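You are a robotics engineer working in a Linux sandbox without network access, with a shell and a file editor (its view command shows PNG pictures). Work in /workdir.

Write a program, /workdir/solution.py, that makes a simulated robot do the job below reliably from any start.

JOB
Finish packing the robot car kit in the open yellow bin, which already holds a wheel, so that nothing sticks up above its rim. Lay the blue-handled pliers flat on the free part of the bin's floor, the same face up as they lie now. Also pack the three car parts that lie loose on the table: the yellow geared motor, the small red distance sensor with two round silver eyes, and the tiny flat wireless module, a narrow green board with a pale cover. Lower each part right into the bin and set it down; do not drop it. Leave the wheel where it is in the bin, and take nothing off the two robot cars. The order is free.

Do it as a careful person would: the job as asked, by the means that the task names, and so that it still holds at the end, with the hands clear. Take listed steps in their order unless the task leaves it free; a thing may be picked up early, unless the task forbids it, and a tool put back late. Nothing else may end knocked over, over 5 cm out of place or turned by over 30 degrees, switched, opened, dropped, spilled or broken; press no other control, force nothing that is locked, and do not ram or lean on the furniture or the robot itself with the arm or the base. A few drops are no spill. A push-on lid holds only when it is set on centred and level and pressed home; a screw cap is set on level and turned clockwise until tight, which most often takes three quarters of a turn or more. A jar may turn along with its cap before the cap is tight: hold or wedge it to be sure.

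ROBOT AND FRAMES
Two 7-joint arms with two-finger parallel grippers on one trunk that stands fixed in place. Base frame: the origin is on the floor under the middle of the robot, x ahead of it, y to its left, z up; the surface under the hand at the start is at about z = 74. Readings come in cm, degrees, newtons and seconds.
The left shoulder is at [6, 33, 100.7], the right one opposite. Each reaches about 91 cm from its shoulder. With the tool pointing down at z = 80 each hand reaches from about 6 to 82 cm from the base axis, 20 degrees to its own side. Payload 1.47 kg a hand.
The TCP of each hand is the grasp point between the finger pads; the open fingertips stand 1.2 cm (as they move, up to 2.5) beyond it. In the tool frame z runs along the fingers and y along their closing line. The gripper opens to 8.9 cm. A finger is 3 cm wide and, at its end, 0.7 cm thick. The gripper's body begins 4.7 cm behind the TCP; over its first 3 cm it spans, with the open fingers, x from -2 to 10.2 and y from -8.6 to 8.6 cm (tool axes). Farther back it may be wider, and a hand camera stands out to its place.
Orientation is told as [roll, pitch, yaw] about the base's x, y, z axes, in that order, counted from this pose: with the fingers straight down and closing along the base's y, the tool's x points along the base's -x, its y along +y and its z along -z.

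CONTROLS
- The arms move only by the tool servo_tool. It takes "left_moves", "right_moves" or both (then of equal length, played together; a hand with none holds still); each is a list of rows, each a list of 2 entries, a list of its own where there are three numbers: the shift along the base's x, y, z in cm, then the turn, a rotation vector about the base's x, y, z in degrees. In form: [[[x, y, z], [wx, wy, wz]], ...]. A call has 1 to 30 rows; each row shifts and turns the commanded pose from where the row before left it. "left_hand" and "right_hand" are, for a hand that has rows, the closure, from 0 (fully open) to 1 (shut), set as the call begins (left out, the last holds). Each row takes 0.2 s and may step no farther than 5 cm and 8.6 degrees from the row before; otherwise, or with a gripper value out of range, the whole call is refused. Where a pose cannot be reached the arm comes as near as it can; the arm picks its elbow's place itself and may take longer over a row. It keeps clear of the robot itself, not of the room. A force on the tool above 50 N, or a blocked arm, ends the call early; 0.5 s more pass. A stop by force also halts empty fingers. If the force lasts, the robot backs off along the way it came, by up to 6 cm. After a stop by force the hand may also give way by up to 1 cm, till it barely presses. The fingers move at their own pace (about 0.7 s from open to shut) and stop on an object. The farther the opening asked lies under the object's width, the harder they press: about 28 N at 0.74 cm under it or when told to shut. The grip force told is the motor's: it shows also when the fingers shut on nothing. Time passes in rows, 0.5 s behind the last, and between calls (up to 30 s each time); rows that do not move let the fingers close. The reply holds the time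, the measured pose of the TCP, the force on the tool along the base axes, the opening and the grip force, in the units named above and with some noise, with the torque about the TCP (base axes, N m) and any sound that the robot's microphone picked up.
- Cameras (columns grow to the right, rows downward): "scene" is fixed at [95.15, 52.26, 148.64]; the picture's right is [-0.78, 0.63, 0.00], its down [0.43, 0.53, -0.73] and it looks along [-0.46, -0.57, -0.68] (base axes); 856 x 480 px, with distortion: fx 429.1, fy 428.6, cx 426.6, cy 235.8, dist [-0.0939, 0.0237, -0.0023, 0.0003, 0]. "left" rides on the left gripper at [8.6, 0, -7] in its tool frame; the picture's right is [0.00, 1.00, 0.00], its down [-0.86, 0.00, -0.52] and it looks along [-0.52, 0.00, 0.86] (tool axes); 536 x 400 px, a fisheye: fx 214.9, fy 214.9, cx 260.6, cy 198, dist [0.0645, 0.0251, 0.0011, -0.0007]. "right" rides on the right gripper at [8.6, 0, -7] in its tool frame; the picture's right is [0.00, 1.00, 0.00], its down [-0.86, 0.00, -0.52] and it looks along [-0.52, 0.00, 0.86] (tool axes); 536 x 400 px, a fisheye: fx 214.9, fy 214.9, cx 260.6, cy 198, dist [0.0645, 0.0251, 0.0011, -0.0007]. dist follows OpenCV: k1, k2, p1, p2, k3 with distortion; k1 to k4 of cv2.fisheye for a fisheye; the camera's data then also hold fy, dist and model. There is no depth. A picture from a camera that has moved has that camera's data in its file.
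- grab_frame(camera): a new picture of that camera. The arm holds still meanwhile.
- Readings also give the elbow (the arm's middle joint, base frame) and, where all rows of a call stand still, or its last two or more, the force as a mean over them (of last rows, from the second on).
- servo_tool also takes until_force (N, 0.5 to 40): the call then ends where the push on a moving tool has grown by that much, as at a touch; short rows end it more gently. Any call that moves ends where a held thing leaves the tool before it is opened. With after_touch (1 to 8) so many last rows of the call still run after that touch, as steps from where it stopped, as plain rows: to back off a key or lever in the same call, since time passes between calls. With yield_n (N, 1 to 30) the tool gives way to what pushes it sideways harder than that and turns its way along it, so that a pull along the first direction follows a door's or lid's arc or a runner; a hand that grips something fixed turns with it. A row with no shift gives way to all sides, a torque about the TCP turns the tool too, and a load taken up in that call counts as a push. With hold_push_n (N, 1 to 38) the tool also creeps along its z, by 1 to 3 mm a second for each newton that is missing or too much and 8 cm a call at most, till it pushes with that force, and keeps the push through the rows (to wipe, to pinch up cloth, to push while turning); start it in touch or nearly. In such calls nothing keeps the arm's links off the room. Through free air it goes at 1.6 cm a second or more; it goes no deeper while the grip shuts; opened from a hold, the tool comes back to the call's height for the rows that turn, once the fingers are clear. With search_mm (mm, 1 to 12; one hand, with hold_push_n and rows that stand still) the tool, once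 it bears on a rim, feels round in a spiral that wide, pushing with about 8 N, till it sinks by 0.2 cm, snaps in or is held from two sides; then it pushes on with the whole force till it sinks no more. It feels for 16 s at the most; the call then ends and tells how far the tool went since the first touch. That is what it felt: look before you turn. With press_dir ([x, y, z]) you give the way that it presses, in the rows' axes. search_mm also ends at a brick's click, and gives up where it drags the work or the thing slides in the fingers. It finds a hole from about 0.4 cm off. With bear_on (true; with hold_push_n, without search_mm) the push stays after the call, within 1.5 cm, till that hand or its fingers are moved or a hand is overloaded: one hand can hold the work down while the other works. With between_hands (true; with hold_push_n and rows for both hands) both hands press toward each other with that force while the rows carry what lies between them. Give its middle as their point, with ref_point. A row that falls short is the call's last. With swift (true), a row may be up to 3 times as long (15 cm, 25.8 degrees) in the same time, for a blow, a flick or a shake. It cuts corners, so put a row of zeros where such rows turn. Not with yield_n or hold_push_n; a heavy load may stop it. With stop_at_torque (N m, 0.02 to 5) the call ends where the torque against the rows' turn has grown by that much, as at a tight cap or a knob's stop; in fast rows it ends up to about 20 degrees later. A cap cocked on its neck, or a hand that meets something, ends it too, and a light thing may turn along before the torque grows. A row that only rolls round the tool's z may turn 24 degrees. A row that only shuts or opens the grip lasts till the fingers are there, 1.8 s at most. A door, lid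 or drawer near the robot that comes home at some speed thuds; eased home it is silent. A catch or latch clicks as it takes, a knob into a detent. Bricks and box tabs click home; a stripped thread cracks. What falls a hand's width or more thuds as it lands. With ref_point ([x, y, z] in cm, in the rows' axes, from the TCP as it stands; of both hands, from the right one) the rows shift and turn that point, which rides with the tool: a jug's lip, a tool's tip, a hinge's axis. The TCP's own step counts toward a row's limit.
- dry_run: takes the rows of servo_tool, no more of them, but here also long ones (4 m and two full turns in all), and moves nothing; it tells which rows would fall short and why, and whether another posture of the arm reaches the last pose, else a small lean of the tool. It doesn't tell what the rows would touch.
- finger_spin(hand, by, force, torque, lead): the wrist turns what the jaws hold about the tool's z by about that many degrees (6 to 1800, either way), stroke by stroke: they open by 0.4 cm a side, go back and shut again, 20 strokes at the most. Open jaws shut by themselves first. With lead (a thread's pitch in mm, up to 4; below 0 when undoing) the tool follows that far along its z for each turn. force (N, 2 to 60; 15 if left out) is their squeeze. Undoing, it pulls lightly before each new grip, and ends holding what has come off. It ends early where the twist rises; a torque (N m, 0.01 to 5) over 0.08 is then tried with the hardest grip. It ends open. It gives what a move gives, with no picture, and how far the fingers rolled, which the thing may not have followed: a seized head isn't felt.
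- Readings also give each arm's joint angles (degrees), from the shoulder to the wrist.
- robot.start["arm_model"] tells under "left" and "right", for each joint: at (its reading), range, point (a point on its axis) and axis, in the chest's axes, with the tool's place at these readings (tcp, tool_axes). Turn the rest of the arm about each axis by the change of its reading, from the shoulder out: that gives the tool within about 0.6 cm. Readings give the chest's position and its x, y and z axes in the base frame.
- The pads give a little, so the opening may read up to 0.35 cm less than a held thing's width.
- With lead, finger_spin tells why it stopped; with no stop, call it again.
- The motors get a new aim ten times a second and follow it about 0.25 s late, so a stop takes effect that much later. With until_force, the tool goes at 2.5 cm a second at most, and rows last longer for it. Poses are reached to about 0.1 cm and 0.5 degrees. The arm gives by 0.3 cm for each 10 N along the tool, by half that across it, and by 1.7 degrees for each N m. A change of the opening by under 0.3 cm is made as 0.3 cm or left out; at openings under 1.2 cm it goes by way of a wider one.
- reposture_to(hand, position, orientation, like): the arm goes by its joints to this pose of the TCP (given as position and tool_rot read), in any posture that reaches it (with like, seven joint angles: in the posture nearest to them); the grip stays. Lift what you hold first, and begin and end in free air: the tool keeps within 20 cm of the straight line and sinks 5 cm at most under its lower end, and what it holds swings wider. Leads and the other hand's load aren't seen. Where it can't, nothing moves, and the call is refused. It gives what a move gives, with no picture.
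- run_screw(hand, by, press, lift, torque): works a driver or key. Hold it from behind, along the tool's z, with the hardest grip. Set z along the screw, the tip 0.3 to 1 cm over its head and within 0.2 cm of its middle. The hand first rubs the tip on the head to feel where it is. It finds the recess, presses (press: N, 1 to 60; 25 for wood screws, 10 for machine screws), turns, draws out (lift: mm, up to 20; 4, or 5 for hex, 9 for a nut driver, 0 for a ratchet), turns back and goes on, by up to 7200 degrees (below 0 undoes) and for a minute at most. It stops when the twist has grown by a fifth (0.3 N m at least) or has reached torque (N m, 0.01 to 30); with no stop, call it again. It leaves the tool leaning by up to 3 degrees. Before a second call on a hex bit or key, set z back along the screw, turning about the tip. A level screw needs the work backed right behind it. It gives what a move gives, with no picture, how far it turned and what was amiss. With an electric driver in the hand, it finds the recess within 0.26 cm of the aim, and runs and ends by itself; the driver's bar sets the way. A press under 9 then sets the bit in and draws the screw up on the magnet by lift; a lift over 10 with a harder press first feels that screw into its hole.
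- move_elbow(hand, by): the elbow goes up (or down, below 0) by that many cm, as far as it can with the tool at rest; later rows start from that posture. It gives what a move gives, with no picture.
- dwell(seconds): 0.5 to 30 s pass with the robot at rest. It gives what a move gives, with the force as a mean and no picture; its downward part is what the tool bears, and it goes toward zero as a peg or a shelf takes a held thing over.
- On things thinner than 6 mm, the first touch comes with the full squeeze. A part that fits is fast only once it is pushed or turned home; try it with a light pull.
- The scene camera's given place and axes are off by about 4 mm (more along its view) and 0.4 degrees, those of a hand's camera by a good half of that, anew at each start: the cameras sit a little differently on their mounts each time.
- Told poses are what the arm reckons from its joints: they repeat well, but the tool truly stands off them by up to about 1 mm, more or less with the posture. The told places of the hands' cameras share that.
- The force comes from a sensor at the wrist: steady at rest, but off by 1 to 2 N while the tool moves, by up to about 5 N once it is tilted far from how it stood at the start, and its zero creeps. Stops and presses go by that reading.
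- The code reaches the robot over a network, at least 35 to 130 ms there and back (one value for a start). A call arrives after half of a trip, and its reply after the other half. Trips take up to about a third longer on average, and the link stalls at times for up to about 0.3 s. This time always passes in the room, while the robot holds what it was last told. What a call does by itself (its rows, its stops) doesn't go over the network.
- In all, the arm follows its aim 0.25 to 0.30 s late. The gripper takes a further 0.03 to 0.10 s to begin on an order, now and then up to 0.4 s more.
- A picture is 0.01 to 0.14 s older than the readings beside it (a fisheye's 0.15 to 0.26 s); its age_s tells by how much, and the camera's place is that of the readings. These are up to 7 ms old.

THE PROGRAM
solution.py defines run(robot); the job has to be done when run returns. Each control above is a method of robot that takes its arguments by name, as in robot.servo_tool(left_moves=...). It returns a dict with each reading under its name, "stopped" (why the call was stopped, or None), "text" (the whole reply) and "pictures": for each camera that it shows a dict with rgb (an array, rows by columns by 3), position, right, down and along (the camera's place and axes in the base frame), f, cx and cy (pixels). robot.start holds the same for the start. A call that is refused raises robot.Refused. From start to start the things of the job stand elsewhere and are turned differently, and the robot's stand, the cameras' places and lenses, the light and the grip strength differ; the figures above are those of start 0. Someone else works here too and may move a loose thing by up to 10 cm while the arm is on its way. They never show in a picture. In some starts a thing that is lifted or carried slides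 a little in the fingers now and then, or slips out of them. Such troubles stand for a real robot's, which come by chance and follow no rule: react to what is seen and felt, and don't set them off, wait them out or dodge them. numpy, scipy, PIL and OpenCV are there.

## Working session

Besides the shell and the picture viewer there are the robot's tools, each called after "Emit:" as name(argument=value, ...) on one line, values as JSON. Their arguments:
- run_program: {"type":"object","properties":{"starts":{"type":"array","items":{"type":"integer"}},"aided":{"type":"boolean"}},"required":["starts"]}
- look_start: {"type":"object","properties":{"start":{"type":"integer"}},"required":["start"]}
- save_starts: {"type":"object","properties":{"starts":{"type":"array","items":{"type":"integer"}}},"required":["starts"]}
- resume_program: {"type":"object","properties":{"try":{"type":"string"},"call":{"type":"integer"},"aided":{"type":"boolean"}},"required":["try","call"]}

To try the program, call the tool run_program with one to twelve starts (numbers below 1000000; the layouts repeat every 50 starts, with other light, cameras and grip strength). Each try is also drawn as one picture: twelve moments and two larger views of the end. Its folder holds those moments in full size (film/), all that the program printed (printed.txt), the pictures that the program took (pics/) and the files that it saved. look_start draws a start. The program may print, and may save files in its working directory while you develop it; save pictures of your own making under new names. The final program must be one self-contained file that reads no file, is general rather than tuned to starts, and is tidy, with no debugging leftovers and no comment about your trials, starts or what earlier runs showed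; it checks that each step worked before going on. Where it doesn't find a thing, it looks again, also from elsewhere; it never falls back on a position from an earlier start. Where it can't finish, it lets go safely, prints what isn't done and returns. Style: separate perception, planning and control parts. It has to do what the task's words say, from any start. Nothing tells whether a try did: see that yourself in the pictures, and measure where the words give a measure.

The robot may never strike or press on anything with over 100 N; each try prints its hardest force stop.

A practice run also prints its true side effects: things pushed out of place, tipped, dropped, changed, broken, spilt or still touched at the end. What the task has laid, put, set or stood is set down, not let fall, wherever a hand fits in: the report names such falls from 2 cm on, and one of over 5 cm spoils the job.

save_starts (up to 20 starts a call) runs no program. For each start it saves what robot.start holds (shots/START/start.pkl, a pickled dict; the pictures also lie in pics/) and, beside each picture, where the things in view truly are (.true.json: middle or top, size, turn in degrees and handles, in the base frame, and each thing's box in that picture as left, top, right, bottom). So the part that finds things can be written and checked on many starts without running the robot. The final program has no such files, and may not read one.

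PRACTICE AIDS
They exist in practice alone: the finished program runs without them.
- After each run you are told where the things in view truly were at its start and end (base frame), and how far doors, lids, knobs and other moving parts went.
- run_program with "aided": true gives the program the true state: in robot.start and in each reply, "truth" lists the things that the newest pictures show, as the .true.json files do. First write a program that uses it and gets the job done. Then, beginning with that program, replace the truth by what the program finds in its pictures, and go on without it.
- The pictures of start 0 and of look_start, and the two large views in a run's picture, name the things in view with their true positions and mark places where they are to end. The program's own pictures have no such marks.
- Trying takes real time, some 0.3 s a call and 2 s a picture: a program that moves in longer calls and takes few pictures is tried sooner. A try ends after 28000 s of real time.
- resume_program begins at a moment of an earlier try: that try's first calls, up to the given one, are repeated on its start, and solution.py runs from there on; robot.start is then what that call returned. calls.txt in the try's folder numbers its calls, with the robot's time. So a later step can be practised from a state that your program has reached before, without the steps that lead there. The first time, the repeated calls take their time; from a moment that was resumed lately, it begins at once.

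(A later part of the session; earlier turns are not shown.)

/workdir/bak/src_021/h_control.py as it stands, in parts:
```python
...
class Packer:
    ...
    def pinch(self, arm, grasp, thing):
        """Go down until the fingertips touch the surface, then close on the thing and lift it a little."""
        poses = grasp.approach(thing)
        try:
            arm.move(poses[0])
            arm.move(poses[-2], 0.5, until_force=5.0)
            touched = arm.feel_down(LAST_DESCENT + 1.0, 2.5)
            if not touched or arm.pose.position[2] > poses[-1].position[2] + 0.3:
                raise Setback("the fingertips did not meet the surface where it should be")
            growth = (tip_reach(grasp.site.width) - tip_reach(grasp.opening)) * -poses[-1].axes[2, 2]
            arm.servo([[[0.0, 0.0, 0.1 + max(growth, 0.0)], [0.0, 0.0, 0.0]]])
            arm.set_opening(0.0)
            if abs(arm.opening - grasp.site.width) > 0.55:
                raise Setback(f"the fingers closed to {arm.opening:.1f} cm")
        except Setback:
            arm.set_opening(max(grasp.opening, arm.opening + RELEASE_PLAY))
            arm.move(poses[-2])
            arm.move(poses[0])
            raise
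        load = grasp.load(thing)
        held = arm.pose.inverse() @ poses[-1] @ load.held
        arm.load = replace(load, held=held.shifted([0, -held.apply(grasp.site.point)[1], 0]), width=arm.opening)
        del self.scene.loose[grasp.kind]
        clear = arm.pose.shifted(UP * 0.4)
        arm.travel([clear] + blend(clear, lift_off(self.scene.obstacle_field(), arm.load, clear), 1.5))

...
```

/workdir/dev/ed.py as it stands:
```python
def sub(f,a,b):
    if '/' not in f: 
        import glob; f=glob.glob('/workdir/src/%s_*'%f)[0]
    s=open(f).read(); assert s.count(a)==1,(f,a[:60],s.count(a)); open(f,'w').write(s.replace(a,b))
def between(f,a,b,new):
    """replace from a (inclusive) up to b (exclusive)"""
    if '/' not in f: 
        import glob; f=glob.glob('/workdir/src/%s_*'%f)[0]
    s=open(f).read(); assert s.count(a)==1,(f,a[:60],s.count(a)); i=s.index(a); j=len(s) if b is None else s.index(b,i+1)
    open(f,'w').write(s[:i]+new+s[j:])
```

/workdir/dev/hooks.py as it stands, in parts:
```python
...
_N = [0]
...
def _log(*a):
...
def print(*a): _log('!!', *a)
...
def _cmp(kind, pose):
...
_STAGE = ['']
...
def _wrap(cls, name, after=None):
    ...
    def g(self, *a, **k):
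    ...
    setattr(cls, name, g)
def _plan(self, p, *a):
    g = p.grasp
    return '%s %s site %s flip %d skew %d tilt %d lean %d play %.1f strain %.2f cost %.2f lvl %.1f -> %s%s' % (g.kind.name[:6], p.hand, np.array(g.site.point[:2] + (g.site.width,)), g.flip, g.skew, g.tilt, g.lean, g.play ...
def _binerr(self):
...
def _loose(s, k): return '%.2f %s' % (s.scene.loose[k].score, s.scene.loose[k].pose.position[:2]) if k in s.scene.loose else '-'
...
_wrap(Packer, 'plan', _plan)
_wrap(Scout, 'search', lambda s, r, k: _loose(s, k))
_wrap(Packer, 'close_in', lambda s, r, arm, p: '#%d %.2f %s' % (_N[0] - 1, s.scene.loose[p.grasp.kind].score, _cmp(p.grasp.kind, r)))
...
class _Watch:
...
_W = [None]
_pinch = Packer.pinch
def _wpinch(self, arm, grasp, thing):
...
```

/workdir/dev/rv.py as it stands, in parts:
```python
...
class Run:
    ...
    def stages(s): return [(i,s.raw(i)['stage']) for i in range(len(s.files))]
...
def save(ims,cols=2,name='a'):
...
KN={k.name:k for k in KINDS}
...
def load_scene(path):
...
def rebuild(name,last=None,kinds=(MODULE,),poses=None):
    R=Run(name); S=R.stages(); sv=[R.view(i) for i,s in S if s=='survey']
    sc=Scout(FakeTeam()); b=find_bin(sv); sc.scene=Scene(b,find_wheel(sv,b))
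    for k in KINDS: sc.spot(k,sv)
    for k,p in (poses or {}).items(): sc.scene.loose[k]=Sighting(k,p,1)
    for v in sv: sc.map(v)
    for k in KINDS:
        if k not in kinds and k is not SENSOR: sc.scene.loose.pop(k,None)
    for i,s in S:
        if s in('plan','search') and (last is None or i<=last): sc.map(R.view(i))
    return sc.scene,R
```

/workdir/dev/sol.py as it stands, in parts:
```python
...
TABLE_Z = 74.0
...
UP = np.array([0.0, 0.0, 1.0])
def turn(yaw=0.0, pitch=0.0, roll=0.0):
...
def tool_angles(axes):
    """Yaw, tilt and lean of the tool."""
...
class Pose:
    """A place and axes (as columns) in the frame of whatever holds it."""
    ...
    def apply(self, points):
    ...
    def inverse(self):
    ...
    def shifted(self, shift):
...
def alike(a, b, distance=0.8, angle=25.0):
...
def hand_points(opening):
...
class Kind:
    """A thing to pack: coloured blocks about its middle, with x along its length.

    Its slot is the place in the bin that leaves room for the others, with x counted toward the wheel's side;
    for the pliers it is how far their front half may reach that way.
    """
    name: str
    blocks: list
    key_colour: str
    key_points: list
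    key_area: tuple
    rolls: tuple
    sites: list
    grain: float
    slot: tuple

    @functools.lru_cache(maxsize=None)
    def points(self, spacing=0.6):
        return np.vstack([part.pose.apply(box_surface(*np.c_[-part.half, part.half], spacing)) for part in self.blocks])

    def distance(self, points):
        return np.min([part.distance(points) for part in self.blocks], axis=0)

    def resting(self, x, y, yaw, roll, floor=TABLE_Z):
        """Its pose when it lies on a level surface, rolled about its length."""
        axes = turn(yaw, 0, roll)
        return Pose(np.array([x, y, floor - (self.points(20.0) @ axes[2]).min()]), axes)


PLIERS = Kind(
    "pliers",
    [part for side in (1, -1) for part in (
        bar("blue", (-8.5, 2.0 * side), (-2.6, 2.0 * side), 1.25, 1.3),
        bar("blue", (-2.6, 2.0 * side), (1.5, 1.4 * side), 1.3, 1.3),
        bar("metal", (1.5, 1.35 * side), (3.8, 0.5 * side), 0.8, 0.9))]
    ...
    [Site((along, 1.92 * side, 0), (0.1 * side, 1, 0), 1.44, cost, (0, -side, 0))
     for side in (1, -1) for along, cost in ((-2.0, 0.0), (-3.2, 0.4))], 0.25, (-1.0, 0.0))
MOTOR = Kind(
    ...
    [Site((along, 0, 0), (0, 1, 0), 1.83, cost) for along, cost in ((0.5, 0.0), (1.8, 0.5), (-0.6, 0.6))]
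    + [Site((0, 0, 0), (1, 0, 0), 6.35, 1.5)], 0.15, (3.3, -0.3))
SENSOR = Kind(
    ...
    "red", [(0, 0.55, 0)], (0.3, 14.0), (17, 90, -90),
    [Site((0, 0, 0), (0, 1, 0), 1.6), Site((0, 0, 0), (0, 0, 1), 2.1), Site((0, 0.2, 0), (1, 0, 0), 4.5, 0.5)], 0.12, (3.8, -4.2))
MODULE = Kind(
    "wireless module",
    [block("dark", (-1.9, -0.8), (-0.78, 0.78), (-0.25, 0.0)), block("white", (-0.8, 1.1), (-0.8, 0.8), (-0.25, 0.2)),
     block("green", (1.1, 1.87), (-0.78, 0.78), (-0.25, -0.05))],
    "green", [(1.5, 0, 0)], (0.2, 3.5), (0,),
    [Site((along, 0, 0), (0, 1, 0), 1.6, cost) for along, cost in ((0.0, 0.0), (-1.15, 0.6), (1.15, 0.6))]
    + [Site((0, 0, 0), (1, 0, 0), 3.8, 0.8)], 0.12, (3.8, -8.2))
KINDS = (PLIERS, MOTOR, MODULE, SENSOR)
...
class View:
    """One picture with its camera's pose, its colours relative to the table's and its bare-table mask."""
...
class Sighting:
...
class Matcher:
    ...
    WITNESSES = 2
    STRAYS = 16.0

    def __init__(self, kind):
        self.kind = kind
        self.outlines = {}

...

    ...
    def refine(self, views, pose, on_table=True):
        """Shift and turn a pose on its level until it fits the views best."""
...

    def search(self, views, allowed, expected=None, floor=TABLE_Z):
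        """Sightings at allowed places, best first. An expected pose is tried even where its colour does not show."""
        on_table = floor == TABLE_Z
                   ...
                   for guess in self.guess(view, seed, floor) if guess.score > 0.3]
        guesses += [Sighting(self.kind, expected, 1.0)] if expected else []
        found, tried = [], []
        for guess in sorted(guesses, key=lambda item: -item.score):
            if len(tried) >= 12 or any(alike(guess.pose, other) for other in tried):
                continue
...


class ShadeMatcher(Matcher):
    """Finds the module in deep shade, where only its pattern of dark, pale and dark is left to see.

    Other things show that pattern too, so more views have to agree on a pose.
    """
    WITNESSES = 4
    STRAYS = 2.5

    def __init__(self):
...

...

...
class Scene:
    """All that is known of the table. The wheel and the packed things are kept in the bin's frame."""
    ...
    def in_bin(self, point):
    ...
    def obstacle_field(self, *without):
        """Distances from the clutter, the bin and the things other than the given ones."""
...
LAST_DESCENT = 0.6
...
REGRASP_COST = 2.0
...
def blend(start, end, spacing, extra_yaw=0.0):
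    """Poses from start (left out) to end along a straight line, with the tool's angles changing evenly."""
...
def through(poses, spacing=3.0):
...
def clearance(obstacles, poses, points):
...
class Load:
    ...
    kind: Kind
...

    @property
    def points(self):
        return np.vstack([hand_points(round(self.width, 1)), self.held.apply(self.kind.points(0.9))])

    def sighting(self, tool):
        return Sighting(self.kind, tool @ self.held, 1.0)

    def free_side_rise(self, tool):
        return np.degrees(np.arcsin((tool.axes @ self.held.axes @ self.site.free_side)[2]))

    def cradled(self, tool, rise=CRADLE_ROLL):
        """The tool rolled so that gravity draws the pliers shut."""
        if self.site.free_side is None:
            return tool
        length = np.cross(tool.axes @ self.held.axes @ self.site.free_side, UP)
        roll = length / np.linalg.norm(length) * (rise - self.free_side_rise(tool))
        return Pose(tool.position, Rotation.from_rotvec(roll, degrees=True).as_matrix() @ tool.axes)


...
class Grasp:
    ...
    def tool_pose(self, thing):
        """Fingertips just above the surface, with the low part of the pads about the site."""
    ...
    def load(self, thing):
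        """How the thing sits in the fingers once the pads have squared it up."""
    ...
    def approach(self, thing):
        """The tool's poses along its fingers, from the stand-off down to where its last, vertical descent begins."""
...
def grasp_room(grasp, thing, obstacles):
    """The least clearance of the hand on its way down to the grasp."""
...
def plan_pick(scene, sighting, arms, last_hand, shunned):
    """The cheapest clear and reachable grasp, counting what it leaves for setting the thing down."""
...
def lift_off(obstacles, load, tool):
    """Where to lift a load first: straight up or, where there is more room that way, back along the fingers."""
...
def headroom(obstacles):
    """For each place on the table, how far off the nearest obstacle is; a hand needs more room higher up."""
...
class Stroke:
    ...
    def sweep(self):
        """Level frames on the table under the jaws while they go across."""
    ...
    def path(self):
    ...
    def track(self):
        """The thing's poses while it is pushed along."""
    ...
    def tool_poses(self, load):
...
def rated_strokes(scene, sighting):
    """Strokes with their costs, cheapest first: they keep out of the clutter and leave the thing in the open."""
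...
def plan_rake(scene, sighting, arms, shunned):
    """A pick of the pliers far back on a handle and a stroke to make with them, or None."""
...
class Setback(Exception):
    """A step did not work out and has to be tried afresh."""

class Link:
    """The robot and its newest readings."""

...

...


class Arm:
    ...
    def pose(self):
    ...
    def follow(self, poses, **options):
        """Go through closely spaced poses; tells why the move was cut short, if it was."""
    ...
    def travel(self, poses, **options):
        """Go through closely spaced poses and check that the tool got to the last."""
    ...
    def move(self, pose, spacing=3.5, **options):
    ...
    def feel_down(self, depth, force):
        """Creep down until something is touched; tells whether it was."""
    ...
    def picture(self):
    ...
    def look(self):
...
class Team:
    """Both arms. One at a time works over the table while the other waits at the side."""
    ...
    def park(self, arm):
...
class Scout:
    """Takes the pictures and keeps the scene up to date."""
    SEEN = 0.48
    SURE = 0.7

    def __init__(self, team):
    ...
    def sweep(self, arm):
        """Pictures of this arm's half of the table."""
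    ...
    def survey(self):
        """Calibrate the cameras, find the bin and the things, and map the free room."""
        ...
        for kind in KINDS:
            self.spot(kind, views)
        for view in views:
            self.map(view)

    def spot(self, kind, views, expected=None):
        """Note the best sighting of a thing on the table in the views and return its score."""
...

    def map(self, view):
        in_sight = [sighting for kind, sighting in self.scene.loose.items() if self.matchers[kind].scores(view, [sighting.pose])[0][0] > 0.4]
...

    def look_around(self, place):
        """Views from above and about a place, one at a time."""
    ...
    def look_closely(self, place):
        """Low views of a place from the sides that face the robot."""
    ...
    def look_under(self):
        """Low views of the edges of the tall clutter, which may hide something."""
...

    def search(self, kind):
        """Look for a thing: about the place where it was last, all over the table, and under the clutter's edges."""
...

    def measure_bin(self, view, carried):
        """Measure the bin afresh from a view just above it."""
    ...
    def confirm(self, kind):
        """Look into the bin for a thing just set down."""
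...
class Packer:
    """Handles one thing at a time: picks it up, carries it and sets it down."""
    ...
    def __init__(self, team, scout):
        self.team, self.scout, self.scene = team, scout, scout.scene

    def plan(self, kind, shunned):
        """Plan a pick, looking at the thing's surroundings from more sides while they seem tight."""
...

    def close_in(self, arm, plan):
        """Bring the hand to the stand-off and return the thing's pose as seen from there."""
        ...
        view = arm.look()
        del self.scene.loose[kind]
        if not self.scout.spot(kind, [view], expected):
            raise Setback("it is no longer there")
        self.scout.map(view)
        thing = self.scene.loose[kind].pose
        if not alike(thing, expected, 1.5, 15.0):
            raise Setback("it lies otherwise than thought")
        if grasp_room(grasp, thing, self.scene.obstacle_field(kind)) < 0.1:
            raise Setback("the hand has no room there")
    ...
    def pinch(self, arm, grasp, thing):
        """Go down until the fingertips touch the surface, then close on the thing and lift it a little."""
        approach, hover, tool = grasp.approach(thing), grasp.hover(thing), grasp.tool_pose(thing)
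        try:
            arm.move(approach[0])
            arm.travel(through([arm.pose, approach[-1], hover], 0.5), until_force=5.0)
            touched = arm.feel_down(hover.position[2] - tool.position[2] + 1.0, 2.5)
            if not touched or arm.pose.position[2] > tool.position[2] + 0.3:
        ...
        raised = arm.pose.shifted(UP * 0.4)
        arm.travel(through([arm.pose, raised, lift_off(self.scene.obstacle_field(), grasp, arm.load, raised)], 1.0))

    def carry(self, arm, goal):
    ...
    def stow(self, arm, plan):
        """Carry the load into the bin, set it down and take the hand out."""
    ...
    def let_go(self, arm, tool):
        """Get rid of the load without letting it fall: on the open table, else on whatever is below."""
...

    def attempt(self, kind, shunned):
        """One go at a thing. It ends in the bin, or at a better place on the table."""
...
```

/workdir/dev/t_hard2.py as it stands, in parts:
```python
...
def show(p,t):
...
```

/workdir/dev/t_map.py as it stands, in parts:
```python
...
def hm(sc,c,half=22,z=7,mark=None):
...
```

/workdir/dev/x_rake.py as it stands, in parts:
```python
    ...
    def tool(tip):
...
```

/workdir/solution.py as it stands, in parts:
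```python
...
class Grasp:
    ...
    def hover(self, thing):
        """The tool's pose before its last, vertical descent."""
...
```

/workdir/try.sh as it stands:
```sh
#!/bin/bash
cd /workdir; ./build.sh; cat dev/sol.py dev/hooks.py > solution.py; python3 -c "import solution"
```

```bash
cd /workdir/dev && cat > t_rake.py <<'E'
from rv import *
from t_map import hm
import os
K=load_scene('017_start1/scene146.gz')[1]; ims=[]
def get(n,last,poses=None):
    f='/tmp/sc_%s.pkl'%n
    if not os.path.exists(f):
        R=Run(n); last=last or [i for i,s in R.stages() if s=='close_in' and i>19][0]
        sc,R=rebuild(n,last,KINDS,poses); sc.clutter.cached=None
        pickle.dump((sc.bin_pose,sc.wheel,np.packbits(sc.clutter.solid),sc.clutter.table,{k.name:v.pose for k,v in sc.loose.items()}),open(f,'wb'))
    b,w,s,t,l=pickle.load(open(f,'rb')); sc=Scene(b,w); c=sc.clutter; c.solid=np.unpackbits(s)[:c.solid.size].reshape(c.solid.shape).astype(bool); c.table=t
    sc.loose={KN[k]:Sighting(KN[k],p,1) for k,p in l.items()}; return sc
CASES=(('024_start1',None,None),('024_start51',None,None),('024_start15',None,None),('024_start65',None,None),('020_start7',24,{MODULE:MODULE.resting(75.8,18.4,-4,0)}))
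if __name__=='__main__':
  for n,last,poses in CASES:
    sc=get(n,last,poses); m=sc.loose[MODULE]; t=time.time()
    RS=rated_strokes(sc,m); print(n,m.pose.position,len(RS),'%.1fs'%(time.time()-t),[(round(c,1),s.course,s.side,s.length,s.swing) for c,s in RS[:4]])
    t=time.time(); r=plan_rake(sc,m,K,[]); mark=None
    if r:
        p,s=r; g=p.grasp; ld=g.load(sc.loose[PLIERS].pose); ob=sc.obstacle_field(MODULE,PLIERS)
        print('   ',p.hand,g.site.point,g.flip,g.tilt,'tipdir %.1f'%ld.held.axes[0,0],'|',s.course,s.side,s.length,s.swing,'end',s.track[-1].position,'room %.1f'%headroom(ob)(s.track[-1].position),'hand %.1f'%clearance(ob,s.tool_poses(ld),hand_points(1.4)),'%.1fs'%(time.time()-t))
        T=s.tool_poses(ld); mark=np.vstack([T[k].apply(ld.points) for k in (9,9+s.length)])
        sc.loose[MODULE]=Sighting(MODULE,s.track[-1],1); pp=plan_pick(sc,sc.loose[MODULE],K,'left',[]); print('    then',pp and (round(pp.strain,1),pp.grasp.tilt,pp.target is None))
    ims+=hm(sc,m.pose.position-[6,4,0],20,mark=mark)
  save(ims,4)
E
timeout 570 python3 t_rake.py
```

```text
024_start1 [79.9  14.4  74.25] 77 1.2s [(np.float64(6.4), 50, -1, 15, 40), (np.float64(7.1), 50, -1, 15, 20), (np.float64(8.2), 50, -1, 12, 20), (np.float64(8.8), 50, -1, 15, 0)]
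    left (-3.2, 1.92, 0) -1 -20 tipdir -0.9 | 20 -1 15 60 end [66.7  20.96 74.25] room 4.8 hand 3.3 2.8s
    then (0.6, 10, False)
024_start51 [79.76 14.35 74.25] 85 1.2s [(np.float64(6.5), 50, -1, 15, 40), (np.float64(6.9), 50, -1, 15, 20), (np.float64(7.8), 50, -1, 12, 20), (np.float64(8.5), 50, -1, 15, 0)]
    left (-3.2, 1.92, 0) -1 -20 tipdir -0.9 | 20 -1 15 60 end [66.57 20.91 74.25] room 5.0 hand 3.5 3.1s
    then (0.5, 10, False)
024_start15 [81.46 12.01 74.25] 28 0.9s [(np.float64(9.3), 20, -1, 15, 60), (np.float64(9.4), 30, -1, 15, 40), (np.float64(10.0), 40, 1, 6, 0), (np.float64(10.2), 60, 1, 6, 20)]
    left (-3.2, 1.92, 0) -1 -30 tipdir -0.9 | 20 -1 15 60 end [67.85 18.07 74.25] room 3.7 hand 1.5 2.6s
    then (0.2, -10, False)
024_start65 [81.52 12.02 74.25] 29 1.0s [(np.float64(9.4), 20, -1, 15, 60), (np.float64(9.5), 30, -1, 15, 40), (np.float64(9.8), 40, -1, 15, 20), (np.float64(10.0), 40, 1, 6, 0)]
    left (-3.2, 1.92, 0) -1 -30 tipdir -0.9 | 20 -1 15 60 end [67.92 18.08 74.25] room 3.6 hand 1.4 2.7s
    then (0.2, -10, False)
020_start7 [75.8  18.4  74.25] 179 1.4s [(np.float64(7.7), -10, 1, 12, 60), (np.float64(7.7), 0, 1, 12, 60), (np.float64(7.9), -20, 1, 12, 40), (np.float64(7.9), -20, 1, 12, 60)]
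    left (-3.2, -1.92, 0) 1 20 tipdir 0.9 | -10 1 12 60 end [66.12 11.57 74.25] room 5.5 hand 1.4 3.5s
    then (0.5, 10, False)
```

View /workdir/pics/a.png

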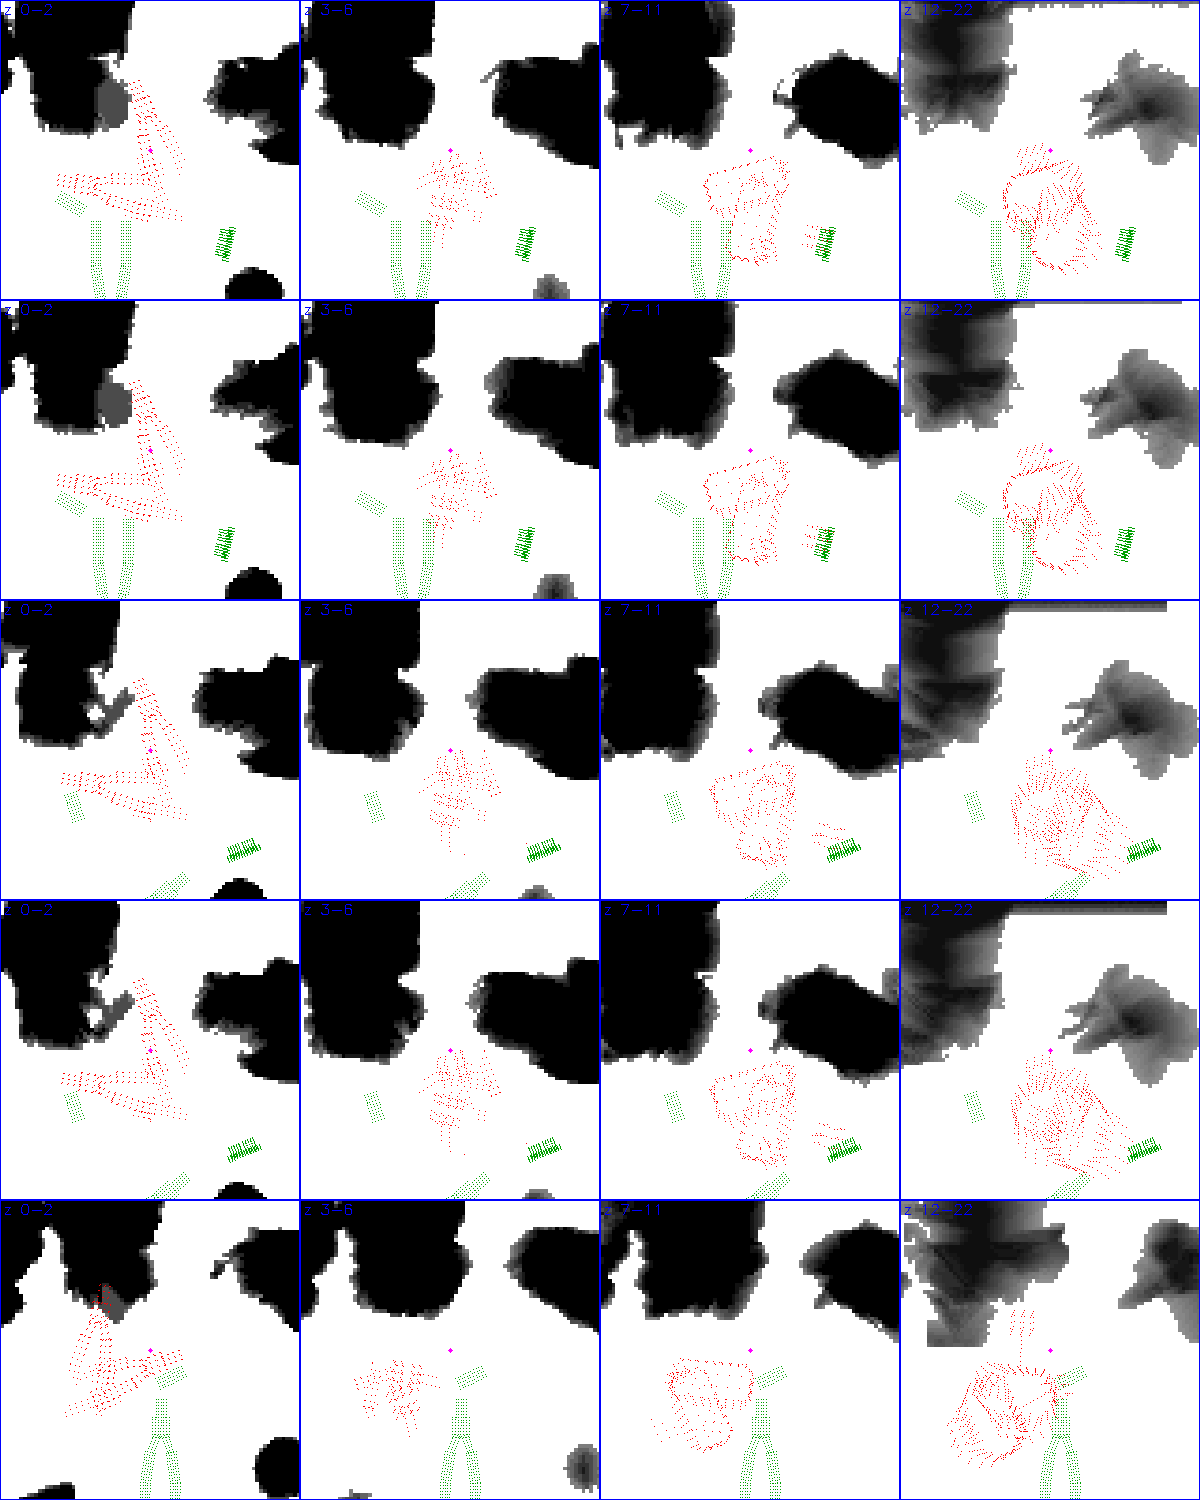

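```bash
cd /workdir/dev && python3 - <<'E'
from ed import *
sub('bb','''    Its slot is the place''','''    A match that scores `sure` or more is beyond doubt. Its slot is the place''')
between('bb','    A match that scores','    """\n    name: str','''    A match that scores `sure` or more is beyond doubt. The slot is the place in the bin that leaves room for
    the others, with x counted toward the wheel's side; for the pliers it is how far their front half may reach that way.
''')
sub('bb','    grain: float\n','    grain: float\n    sure: float\n')
sub('bb','0.25, (-1.0, 0.0))','0.25, 0.77, (-1.0, 0.0))')
sub('bb','0.15, (3.3, -0.3))','0.15, 0.61, (3.3, -0.3))')
sub('bb','0.12, (3.8, -4.2))','0.12, 0.74, (3.8, -4.2))')
sub('bb','0.12, (3.8, -8.2))','0.12, 0.59, (3.8, -8.2))')

# ---- matcher
sub('d','    STRAYS = 16.0\n','')
sub('d','    STRAYS = 2.5\n','')
sub('d','''    def search(self, views, allowed, expected=None, floor=TABLE_Z):
        """Sightings at allowed places, best first. An expected pose is tried even where its colour does not show."""''','''    def search(self, views, allowed, hints=(), floor=TABLE_Z):
        """Sightings at allowed places, best first. Hinted poses are tried even where the thing's colour does not show."""''')
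sub('d','guesses += [Sighting(self.kind, expected, 1.0)] if expected else []','guesses += [Sighting(self.kind, pose, 1.0) for pose in hints]')
sub('d','len(tried) >= 12 or','len(tried) >= 12 + len(hints) or')
sub('d','''Finds the module in deep shade, where only its pattern of dark, pale and dark is left to see.

    Other things show that pattern too, so more views have to agree on a pose.
''','''Suggests where the module may lie in deep shade: only its pattern of dark, pale and dark stands out there.

    Other things show that pattern too, so more views have to agree on a pose.
''')
open('/workdir/src/d_match.py','a').write('''
    def hints(self, views, allowed):
        poses = [sighting.pose for sighting in self.search(views, allowed)[:4]]
        return poses + [Pose(pose.position, turn(180) @ pose.axes) for pose in poses]
''')

# ---- control
sub('h','''class Link:''','''class DeadEnd(Setback):
    """A setback that trying again will not mend."""


class Link:''')
sub('h','    SURE = 0.7\n','')
between('h','    def spot(self, kind, views, expected=None):','    def map(self, view):','''    def sightings(self, kind, views, expected=None, in_shade=False):
        """Where on the table the views may show a thing, best first."""
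        def allowed(place):
            return (not self.scene.in_bin(place) and (not expected or np.linalg.norm(place - expected.position) < 16)
                    and all(np.linalg.norm(place - wrong) > 3.5 for wrong in self.mistakes[kind]))

        hints = [expected] if expected else ShadeMatcher().hints(views, allowed) if in_shade and kind is MODULE else []
        return self.matchers[kind].search(views, allowed, hints)

    def note(self, sightings, least):
        """Enter the best of the sightings in the scene if it scores high enough; tells whether it did."""
        if not sightings or sightings[0].score < least:
            return False
        self.scene.loose[sightings[0].kind] = sightings[0]
        self.last_place[sightings[0].kind] = sightings[0].pose.position
        return True

''')
sub('h','            self.spot(kind, views)\n        for view in views:','            self.note(self.sightings(kind, views), kind.sure)\n        for view in views:')
between('h','    def search(self, kind):','    def measure_bin','''    def locate(self, kind):
        """Look for a thing until sure of it: where it was last, all over the table, under the clutter's edges,
        and at last closely at each of the likeliest places."""
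        if kind in self.scene.loose:
            return
        views = []
        rounds = [itertools.islice(self.look_around(self.last_place[kind]), 3)] if kind in self.last_place else []
        rounds += [self.look_over(arm) for arm in sorted(self.team.arms.values(), key=lambda arm: arm is not self.team.active)]
        for more in rounds:
            views += more
            if self.note(self.sightings(kind, views), kind.sure):
                return
        views += self.look_under()
        likely = []
        for sighting in self.sightings(kind, views, in_shade=True):
            if self.note([sighting], kind.sure):
                return
            if len(likely) < 3 and all(np.linalg.norm(sighting.pose.position - place) > 5 for place in likely):
                likely.append(sighting.pose.position)
        for place in likely:
            views += itertools.islice(self.look_closely(place), 4)
        if not self.note(self.sightings(kind, views, in_shade=True), self.SEEN):
            raise DeadEnd("it is not to be seen")

    def measure_load(self, arm):
        """Correct the place of the held thing in the fingers from a picture."""
        found = self.matchers[arm.load.kind].refine([arm.look()], arm.load.sighting(arm.pose).pose)
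        if found.score > self.SEEN:
            arm.load = replace(arm.load, held=arm.pose.inverse() @ found.pose)

''')
sub('h','''    def look_around(self, place):''','''    def look_over(self, arm):
        return (View(arm.camera, *picture) for picture in self.sweep(arm))

    def look_around(self, place):''')
between('h','    def plan(self, kind, shunned):','    def close_in','''    @property
    def chains(self):
        return {name: arm.kinematics for name, arm in self.team.arms.items()}

    def plan(self, kind):
        """Plan a pick, looking at the thing's surroundings from more sides while they seem tight; None if they are."""
        self.scout.locate(kind)
        place = self.scene.loose[kind].pose.position
        from_above, from_low = self.scout.look_around(place), self.scout.look_closely(place)
        for views, bearable in ((from_above, 1.2), (from_above, 1.2), (from_low, 4.0), (from_low, 4.0), ((), np.inf)):
            plan = plan_pick(self.scene, self.scene.loose[kind], self.chains, self.team.active.name, self.shunned[kind])
            if plan is not None and plan.strain + (plan.target is None) * REGRASP_COST <= bearable:
                return plan
            list(itertools.islice(views, 3))
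        return None

''')
sub('h','''        self.team, self.scout, self.scene = team, scout, scout.scene
''','''        self.team, self.scout, self.scene = team, scout, scout.scene
        self.shunned = {kind: [] for kind in KINDS}
''')
between('h','        del self.scene.loose[kind]\n        if not self.scout.spot','        if grasp_room(grasp, thing','''        del self.scene.loose[kind]
        found = self.scout.sightings(kind, [view], expected)
        if not self.scout.note([sighting for sighting in found if alike(sighting.pose, expected, 1.5, 15.0)], self.scout.SEEN):
            self.scout.note(found, kind.sure)
            raise Setback("it does not lie as it did")
        self.scout.map(view)
        thing = self.scene.loose[kind].pose
''')
sub('h','approach, hover, tool = grasp.approach(thing), grasp.hover(thing), grasp.tool_pose(thing)','approach, tool = grasp.approach(thing), grasp.tool_pose(thing)')
sub('h','arm.travel(through([arm.pose, approach[-1], hover], 0.5), until_force=5.0)','arm.move(approach[-1], 0.5, until_force=5.0)')
sub('h','arm.feel_down(hover.position[2] - tool.position[2] + 1.0, 2.5)','arm.feel_down(LAST_DESCENT + 1.0, 2.5)')
sub('h','lift_off(self.scene.obstacle_field(), grasp, arm.load, raised)','lift_off(self.scene.obstacle_field(), arm.load, raised)')
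between('h','    def attempt(self, kind, shunned):',None,'''    def rake(self, arm, stroke):
        """Make a stroke with the held pliers. They give a little in the fingers as their jaws come to rest on the table."""
        self.carry(arm, stroke.tool_poses(arm.load)[0].shifted(UP * 2.5))
        self.scout.measure_load(arm)
        tools = stroke.tool_poses(arm.load)
        arm.move(tools[0].shifted(UP * 1.5))
        arm.follow(blend(arm.pose, tools[0].shifted(-0.6 * UP), 0.15), until_force=4.0)
        lift = UP * (arm.pose.position[2] + 0.12 - tools[0].position[2])
        kind = stroke.thing.kind
        self.scene.loose[kind] = Sighting(kind, stroke.track[-1], 0.0)
        self.scout.last_place[kind] = stroke.track[-1].position
        arm.travel(through([arm.pose] + [tool.shifted(lift) for tool in tools], 0.4), until_force=6.0)
        arm.move(arm.pose.shifted(UP * 2.0))

    def handle(self, plan, use):
        """Pick a thing up and use it. Whatever is still in the fingers afterwards goes back on the table."""
        arm, kind = self.team.arms[plan.hand], plan.grasp.kind
        thing = self.close_in(arm, plan)
        try:
            self.pinch(arm, plan.grasp, thing)
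            use(arm)
        except Setback:
            self.shunned[kind].append(plan.grasp)
            self.scene.loose.pop(kind, None)
            self.scout.last_place[kind] = arm.pose.position
            raise
        finally:
            if arm.load:
                self.let_go(arm, plan.grasp.tool_pose(thing))

    def make_room(self, kind):
        """One go at making sure that the hand can get at a thing, by raking it out with the pliers if need be."""
        if self.plan(kind) is not None:
            return True
        self.scout.locate(PLIERS)
        raking = plan_rake(self.scene, self.scene.loose[kind], self.chains, self.shunned[PLIERS])
        if raking is None:
            raise DeadEnd("there is no way to rake it out")
        self.handle(raking[0], lambda arm: self.rake(arm, raking[1]))
        del self.scene.loose[kind]
        return False

    def pack(self, kind):
        """One go at a thing. It ends in the bin, or at a better place on the table."""
        plan = self.plan(kind)
        if plan is None:
            raise DeadEnd("there is no room for the hand at it")
        self.handle(plan, lambda arm: plan.target and self.stow(arm, plan))
        if kind in self.scene.packed:
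            self.scout.confirm(kind)
        return kind in self.scene.packed

    def persist(self, step, kind):
        """Repeat a step until it tells that it is done."""
        for _ in range(self.TRIES):
            try:
                if step(kind):
                    return
            except Setback as setback:
                print(f"{kind.name}: {setback}")
                if isinstance(setback, DeadEnd):
                    return


def run(robot):
    team = Team(robot)
    scout = Scout(team)
    scout.survey()
    packer = Packer(team, scout)
    for kind in KINDS[1:]:
        packer.persist(packer.make_room, kind)
    for kind in KINDS:
        packer.persist(packer.pack, kind)
    team.park(team.active)
''')
# ---- hooks
H='/workdir/dev/hooks.py'
sub(H,"def _plan(self, p, *a):\n","def _plan(self, p, *a):\n    if p is None: return None\n")
sub(H,"' SLIDE %s' % np.array(g.aside[:2]) if g.slides else ''","''")
sub(H,"_wrap(Scout, 'search', lambda s, r, k: _loose(s, k))","""_locate = Scout.locate
def _loc(s, k):
    n = _N[0]; _STAGE.append('search')
    try: _locate(s, k)
    finally:
        _STAGE.pop()
        if _N[0] > n: _log('search #%d-%d' % (n, _N[0] - 1), _loose(s, k))
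Scout.locate = _loc
_wrap(Scout, 'measure_load', lambda s, r, arm: _cmp(arm.load.kind, arm.pose @ arm.load.held))""")
between(H,"_pinch = Packer.pinch",None,'''_rake = Packer.rake
def _wrake(self, arm, s):
    if not _W[0]: _W[0] = _Watch(arm.link.robot, self.scene.bin_pose.position[:2])
    _log('!! RAKE tilt %.0f course %d side %d len %d swing %d to %s' % (tool_angles(s.tool_poses(arm.load)[0].axes)[1], s.course, s.side, s.length, s.swing, s.track[-1].position[:2].round(1)))
    try: return _rake(self, arm, s)
    finally:
        _log('!! car moved', _W[0]()); arm.picture()
Packer.rake = _wrake
''')
sub('/workdir/dev/rv.py',"for k in KINDS: sc.spot(k,sv)","for k in KINDS: sc.note(sc.sightings(k,sv),k.sure)")
E
cd .. && ./try.sh && python3 -c "import solution" && python3 -m pyflakes dev/sol.py 2>&1 | head
```

```text
python3.13: No module named pyflakes
```

Emit:
run_program(starts=[1,15,7], aided=true)

```text
start 1: the program ran to its end; ended at 697 s after 298 calls; force stops 0; side effects: none; picture: runs/026_start1/film.png
truly, at the start (base frame, cm): pliers middle [55.8, 16.2, 74.8], turned 180.0 degrees; parts bin top [31.0, 15.0, 74.4], turned 0.0 degrees; wireless module middle [79.6, 14.2, 74.3], turned 12.0 degrees; parts bin middle [31.0, 15.0, 80.2], turned 0.0 degrees; geared motor middle [37.5, -11.6, 75.1], turned 157.0 degrees; distance sensor middle [61.4, 0.4, 74.9], turned 161.0 degrees; empty tape core middle [48.5, -10.5, 74.9], turned -90.0 degrees; tester plunger middle [52.5, -17.3, 75.9], slid to -0.0 (shut 0.0, open 0.8); insulating tape middle [54.0, -4.0, 74.9], turned -90.0 degrees; spare wheel middle [34.4, 20.5, 75.6], turned -90.0 degrees; battery tester middle [52.5, -21.5, 75.3], turned -90.0 degrees; marker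 pen middle [48.0, 31.0, 74.9], turned -70.0 degrees; rechargeable battery middle [50.5, -34.6, 75.1], turned 0.0 degrees
truly, at the end (base frame, cm): pliers middle [26.4, 13.1, 75.2], turned -91.0 degrees; parts bin top [31.0, 15.0, 74.4], turned 0.0 degrees; wireless module middle [34.3, 7.5, 74.7], turned -159.0 degrees; parts bin middle [31.0, 15.0, 80.2], turned 0.0 degrees; geared motor middle [34.0, 14.1, 75.5], turned 90.0 degrees; distance sensor middle [31.9, 11.1, 75.3], turned -113.0 degrees; sponge middle [38.5, -59.0, 75.6]; cross screwdriver middle [47.5, 48.0, 75.5], turned -78.0 degrees; alkaline battery middle [50.5, -45.4, 75.1], turned 0.0 degrees; rechargeable battery middle [50.5, -40.0, 75.1], turned 0.0 degrees; alkaline battery middle [51.1, -42.7, 75.1], turned 0.0 degrees; blue battery tray middle [50.5, -40.0, 75.1], turned -90.0 degrees; rechargeable battery middle [51.1, -37.3, 75.1], turned 0.0 degrees; spare wheel middle [34.4, 20.5, 75.6], turned -90.0 degrees; rechargeable battery middle [50.5, -34.6, 75.1], turned 0.0 degrees; marker pen middle [48.0, 31.0, 74.9], turned -70.0 degrees
truly, parts that move: tester plunger slides from 0 (shut) to 8 (open) mm: -0 at the start, -0 to -0 on the way, -0 at the end; test wheel turns from 0 (shut) to 360 (open) degrees: -0 at the start, -0 to -0 on the way, -0 at the end; voltage dial turns from 0 (shut) to 270 (open) degrees: 0 at the start, 0 to 0 on the way, 0 at the end; supply switch turns from -12 (shut) to 12 (open) degrees: -12 at the start, -12 to -12 on the way, -12 at the end; station switch turns from -12 (shut) to 12 (open) degrees: -12 at the start, -12 to -12 on the way, -12 at the end; temperature dial turns from 0 (shut) to 270 (open) degrees: 0 at the start, 0 to 0 on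 the way, 0 at the end; run button slides from 0 (shut) to 2 (open) mm: -0 at the start, -0 to -0 on the way, -0 at the end; caster wheel turns from 0 (shut) to 360 (open) degrees: 2.8 at the start, 2.8 to 3 on the way, 3 at the end

start 15: the program ran to its end; ended at 1252 s after 642 calls; force stops 0; side effects: none; picture: runs/026_start15/film.png
truly, at the start (base frame, cm): pliers middle [52.2, 9.1, 74.8], turned -49.0 degrees; parts bin top [31.0, 15.0, 74.4], turned 0.0 degrees; wireless module middle [81.4, 11.9, 74.3], turned 153.0 degrees; parts bin middle [31.0, 15.0, 80.2], turned 0.0 degrees; geared motor middle [29.4, -20.4, 75.1], turned -42.0 degrees; distance sensor middle [62.3, -4.3, 74.9], turned 109.0 degrees; empty tape core middle [48.5, -10.5, 74.9], turned -90.0 degrees; spare wheel middle [34.4, 20.5, 75.6], turned -90.0 degrees; tester plunger middle [52.5, -17.3, 75.9], slid to -0.0 (shut 0.0, open 0.8); insulating tape middle [54.0, -4.0, 74.9], turned -90.0 degrees; battery tester middle [52.5, -21.5, 75.3], turned -90.0 degrees; marker pen middle [48.0, 31.0, 74.9], turned -70.0 degrees
truly, at the end (base frame, cm): pliers middle [26.2, 12.7, 75.2], turned -92.0 degrees; parts bin top [31.0, 15.0, 74.4], turned 0.0 degrees; wireless module middle [34.4, 6.6, 74.7], turned 154.0 degrees; parts bin middle [31.0, 15.0, 80.2], turned 0.0 degrees; geared motor middle [33.9, 14.7, 75.5], turned 90.0 degrees; distance sensor middle [31.7, 11.1, 75.3], turned -62.0 degrees; sponge middle [38.5, -59.0, 75.6]; cross screwdriver middle [47.5, 48.0, 75.5], turned -78.0 degrees; alkaline battery middle [50.5, -45.4, 75.1], turned 0.0 degrees; rechargeable battery middle [50.5, -40.0, 75.1], turned 0.0 degrees; alkaline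 battery middle [51.1, -42.7, 75.1], turned 0.0 degrees; blue battery tray middle [50.5, -40.0, 75.1], turned -90.0 degrees; rechargeable battery middle [51.1, -37.3, 75.1], turned 0.0 degrees; spare wheel middle [34.4, 20.6, 75.6], turned -90.0 degrees; rechargeable battery middle [50.5, -34.6, 75.1], turned 0.0 degrees; marker pen middle [48.0, 31.0, 74.9], turned -70.0 degrees
truly, parts that move: tester plunger slides from 0 (shut) to 8 (open) mm: -0 at the start, -0 to -0 on the way, -0 at the end; test wheel turns from 0 (shut) to 360 (open) degrees: -0 at the start, -0 to -0 on the way, -0 at the end; voltage dial turns from 0 (shut) to 270 (open) degrees: 0 at the start, 0 to 0 on the way, 0 at the end; supply switch turns from -12 (shut) to 12 (open) degrees: -12 at the start, -12 to -12 on the way, -12 at the end; station switch turns from -12 (shut) to 12 (open) degrees: -12 at the start, -12 to -12 on the way, -12 at the end; temperature dial turns from 0 (shut) to 270 (open) degrees: 0 at the start, 0 to 0 on the way, 0 at the end; run button slides from 0 (shut) to 2 (open) mm: -0 at the start, -0 to -0 on the way, -0 at the end; caster wheel turns from 0 (shut) to 360 (open) degrees: 2.8 at the start, -0 to 3 on the way, 3 at the end

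start 7: the program ran to its end; ended at 754 s after 366 calls; force stops 0; side effects: none; picture: runs/026_start7/film.png
truly, at the start (base frame, cm): pliers middle [54.6, 12.1, 74.8], turned -1.0 degrees; parts bin top [31.0, 15.0, 74.4], turned 0.0 degrees; wireless module middle [75.8, 18.4, 74.3], turned 10.0 degrees; parts bin middle [31.0, 15.0, 80.2], turned 0.0 degrees; geared motor middle [35.1, -17.1, 75.1], turned -50.0 degrees; distance sensor middle [61.5, -14.4, 74.9], turned -67.0 degrees; spare wheel middle [34.4, 20.5, 75.6], turned -90.0 degrees; empty tape core middle [48.5, -10.5, 74.9], turned -90.0 degrees; tester plunger middle [52.5, -17.3, 75.9], slid to -0.0 (shut 0.0, open 0.8); insulating tape middle [54.0, -4.0, 74.9], turned -90.0 degrees; marker pen middle [48.0, 31.0, 74.9], turned -70.0 degrees; battery tester middle [52.5, -21.5, 75.3], turned -90.0 degrees
truly, at the end (base frame, cm): pliers middle [28.7, 14.1, 75.2], turned 86.0 degrees; parts bin top [31.0, 15.0, 74.4], turned 0.0 degrees; wireless module middle [34.2, 6.9, 74.7], turned 21.0 degrees; parts bin middle [31.0, 15.0, 80.2], turned 0.0 degrees; geared motor middle [33.9, 13.8, 75.5], turned -82.0 degrees; distance sensor middle [34.4, 10.0, 75.3], turned 6.0 degrees; sponge middle [38.5, -59.0, 75.6]; cross screwdriver middle [47.5, 48.0, 75.5], turned -78.0 degrees; alkaline battery middle [50.5, -45.4, 75.1], turned 0.0 degrees; rechargeable battery middle [50.5, -40.0, 75.1], turned 0.0 degrees; alkaline battery middle [51.1, -42.7, 75.1], turned 0.0 degrees; blue battery tray middle [50.5, -40.0, 75.1], turned -90.0 degrees; rechargeable battery middle [51.1, -37.3, 75.1], turned 0.0 degrees; spare wheel middle [34.4, 20.5, 75.6], turned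 -90.0 degrees; rechargeable battery middle [50.5, -34.6, 75.1], turned 0.0 degrees; marker pen middle [48.0, 31.0, 74.9], turned -70.0 degrees
truly, parts that move: tester plunger slides from 0 (shut) to 8 (open) mm: -0 at the start, -0 to -0 on the way, -0 at the end; test wheel turns from 0 (shut) to 360 (open) degrees: -0 at the start, -0 to -0 on the way, -0 at the end; voltage dial turns from 0 (shut) to 270 (open) degrees: 0 at the start, 0 to 0 on the way, 0 at the end; supply switch turns from -12 (shut) to 12 (open) degrees: -12 at the start, -12 to -12 on the way, -12 at the end; station switch turns from -12 (shut) to 12 (open) degrees: -12 at the start, -12 to -12 on the way, -12 at the end; temperature dial turns from 0 (shut) to 270 (open) degrees: 0 at the start, 0 to 0 on the way, 0 at the end; upload button slides from 0 (shut) to 1 (open) mm: -0 at the start, -0 to -0 on the way, -0 at the end; drive wheel turns from 0 (shut) to 360 (open) degrees: -0 at the start, -0 to -0 on the way, -0 at the end
```

```bash
cd /workdir && dev/lg.sh 026; grep -h "measure_load" runs/026*/log.txt
```

```text
== 026_start1 [694|297]
  gear r w1.83 s0 t0 l0 st0.00 c#23:0.77 !! RAKE tilt -13 course 20 side -1 len 15 swing 60 to [66.7 20.9] HELD(#24 w 1.41 err [-1.58 -0.01  0.19] 5 tilt 12/12) !! car moved 0.0/0.0 low-0.01 search #26-28 0.73 [67.78 21.87]
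  wire l w1.6 s0 t10 l0 st1.44
  dist l w1.6 s0 t10 l0 st0.37
  plie l w1.44 s0 t0 l10 st0.33 c#35:0.90 <it could not be set down in the bin in stow @158> low-0.05
  plie l w1.44 s0 t10 l-10 st0.41 c#37:0.87 HELD(#38 w 1.41 err [-0.02  0.46  0.43] -3 tilt 5/15) low-0.01 ok:None
  gear r w1.83 s0 t0 l0 st0.00 c#41:0.78 low0.01 ok:None
  wire l w1.6 s0 t10 l0 st1.44 c#51:0.85 low-0.22 ok:None
  dist l w1.6 s0 t0 l0 st0.20 c#55:0.79 low-0.10 ok:None
== 026_start15 [1250|641]
  gear r w1.83 s0 t0 l0 st0.00 c#21:0.76 !! RAKE tilt -22 course 20 side -1 len 15 swing 60 to [67.9 18.1] !! car moved 0.0/0.0 low0.01 search #24-47 0.60 [76.54 20.36] c#60:0.78 !! RAKE tilt -2 course 10 side -1 len 12 swing 60 to [66.1 26.5] HELD(#61 w 1.44 err [-0.7   2.14  0.78] -24 tilt 7/11) !! car moved 0.0/0.0 HELD(#62 w 1.44 err [-1.64  0.4   0.77] -29 tilt 7/12) low0.27 search #63-85 0.65 [78.38 24.08] c#98:0.77 !! RAKE tilt -12 course -10 side 1 len 15 swing 60 to [66.1 15.7] !! car moved 0.0/0.0 low0.17 search #101-103 0.76 [74.05 14.77]
  wire l w1.6 s30 t30 l0 st3.95
  dist l w1.6 s0 t0 l0 st0.31
  plie l w1.44 s0 t0 l10 st0.33 c#110:0.88 <it could not be set down in the bin in stow @501> low-0.02
  plie l w1.44 s0 t10 l-10 st0.41 c#112:0.85 HELD(#113 w 1.40 err [0.07 0.88 0.37] -2 tilt 5/15) low0.03 ok:None
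  gear r w1.83 s0 t0 l0 st0.00 c#116:0.79 low0.01 ok:None
  wire l w1.6 s30 t30 l0 st3.95 c#126:0.83 low-0.13 ok:None
  dist l w1.6 s0 t0 l0 st0.31 c#130:0.81 low-0.17 ok:None
== 026_start7 [751|365]
  gear r w1.83 s0 t0 l0 st0.00 search #12-34 0.70 [76.17 18.69] c#47:0.81 !! RAKE tilt 7 course 10 side -1 len 15 swing 60 to [64.5 27.6] HELD(#48 w 1.40 err [-1.06  0.27 -0.01] 4 tilt 11/11) !! car moved 0.0/0.0 low0.08 search #50-52 0.80 [65.43 27.97]
  wire l w1.6 s0 t10 l0 st0.24
  dist r w1.6 s0 t10 l0 st0.37
  plie l w1.44 s0 t0 l10 st0.33 c#53:0.90 <it could not be set down in the bin in stow @242> low0.02
  plie l w1.44 s0 t10 l10 st0.41 c#55:0.92 low0.05 ok:None
  gear r w1.83 s0 t0 l0 st0.00 c#59:0.79 low0.04 ok:None
  wire l w1.6 s0 t10 l0 st0.24 c#63:0.85 low-0.18 ok:None
  dist r w1.6 s0 t10 l0 st0.37 c#67:0.88 low-0.12 ok:None
[197|99] measure_load err [-0.08 -0.01  0.19] 0 tilt 12/12
[177|89] measure_load err [ 0.36 -0.1   0.03] -1 tilt 10/11
[497|268] measure_load err [-0.32  1.69  0.78] -29 tilt 7/11
[804|443] measure_load err [ 0.25 -0.32 -0.1 ] -2 tilt 11/11
[358|200] measure_load err [-0.01 -0.08 -0.01] -1 tilt 11/11
```

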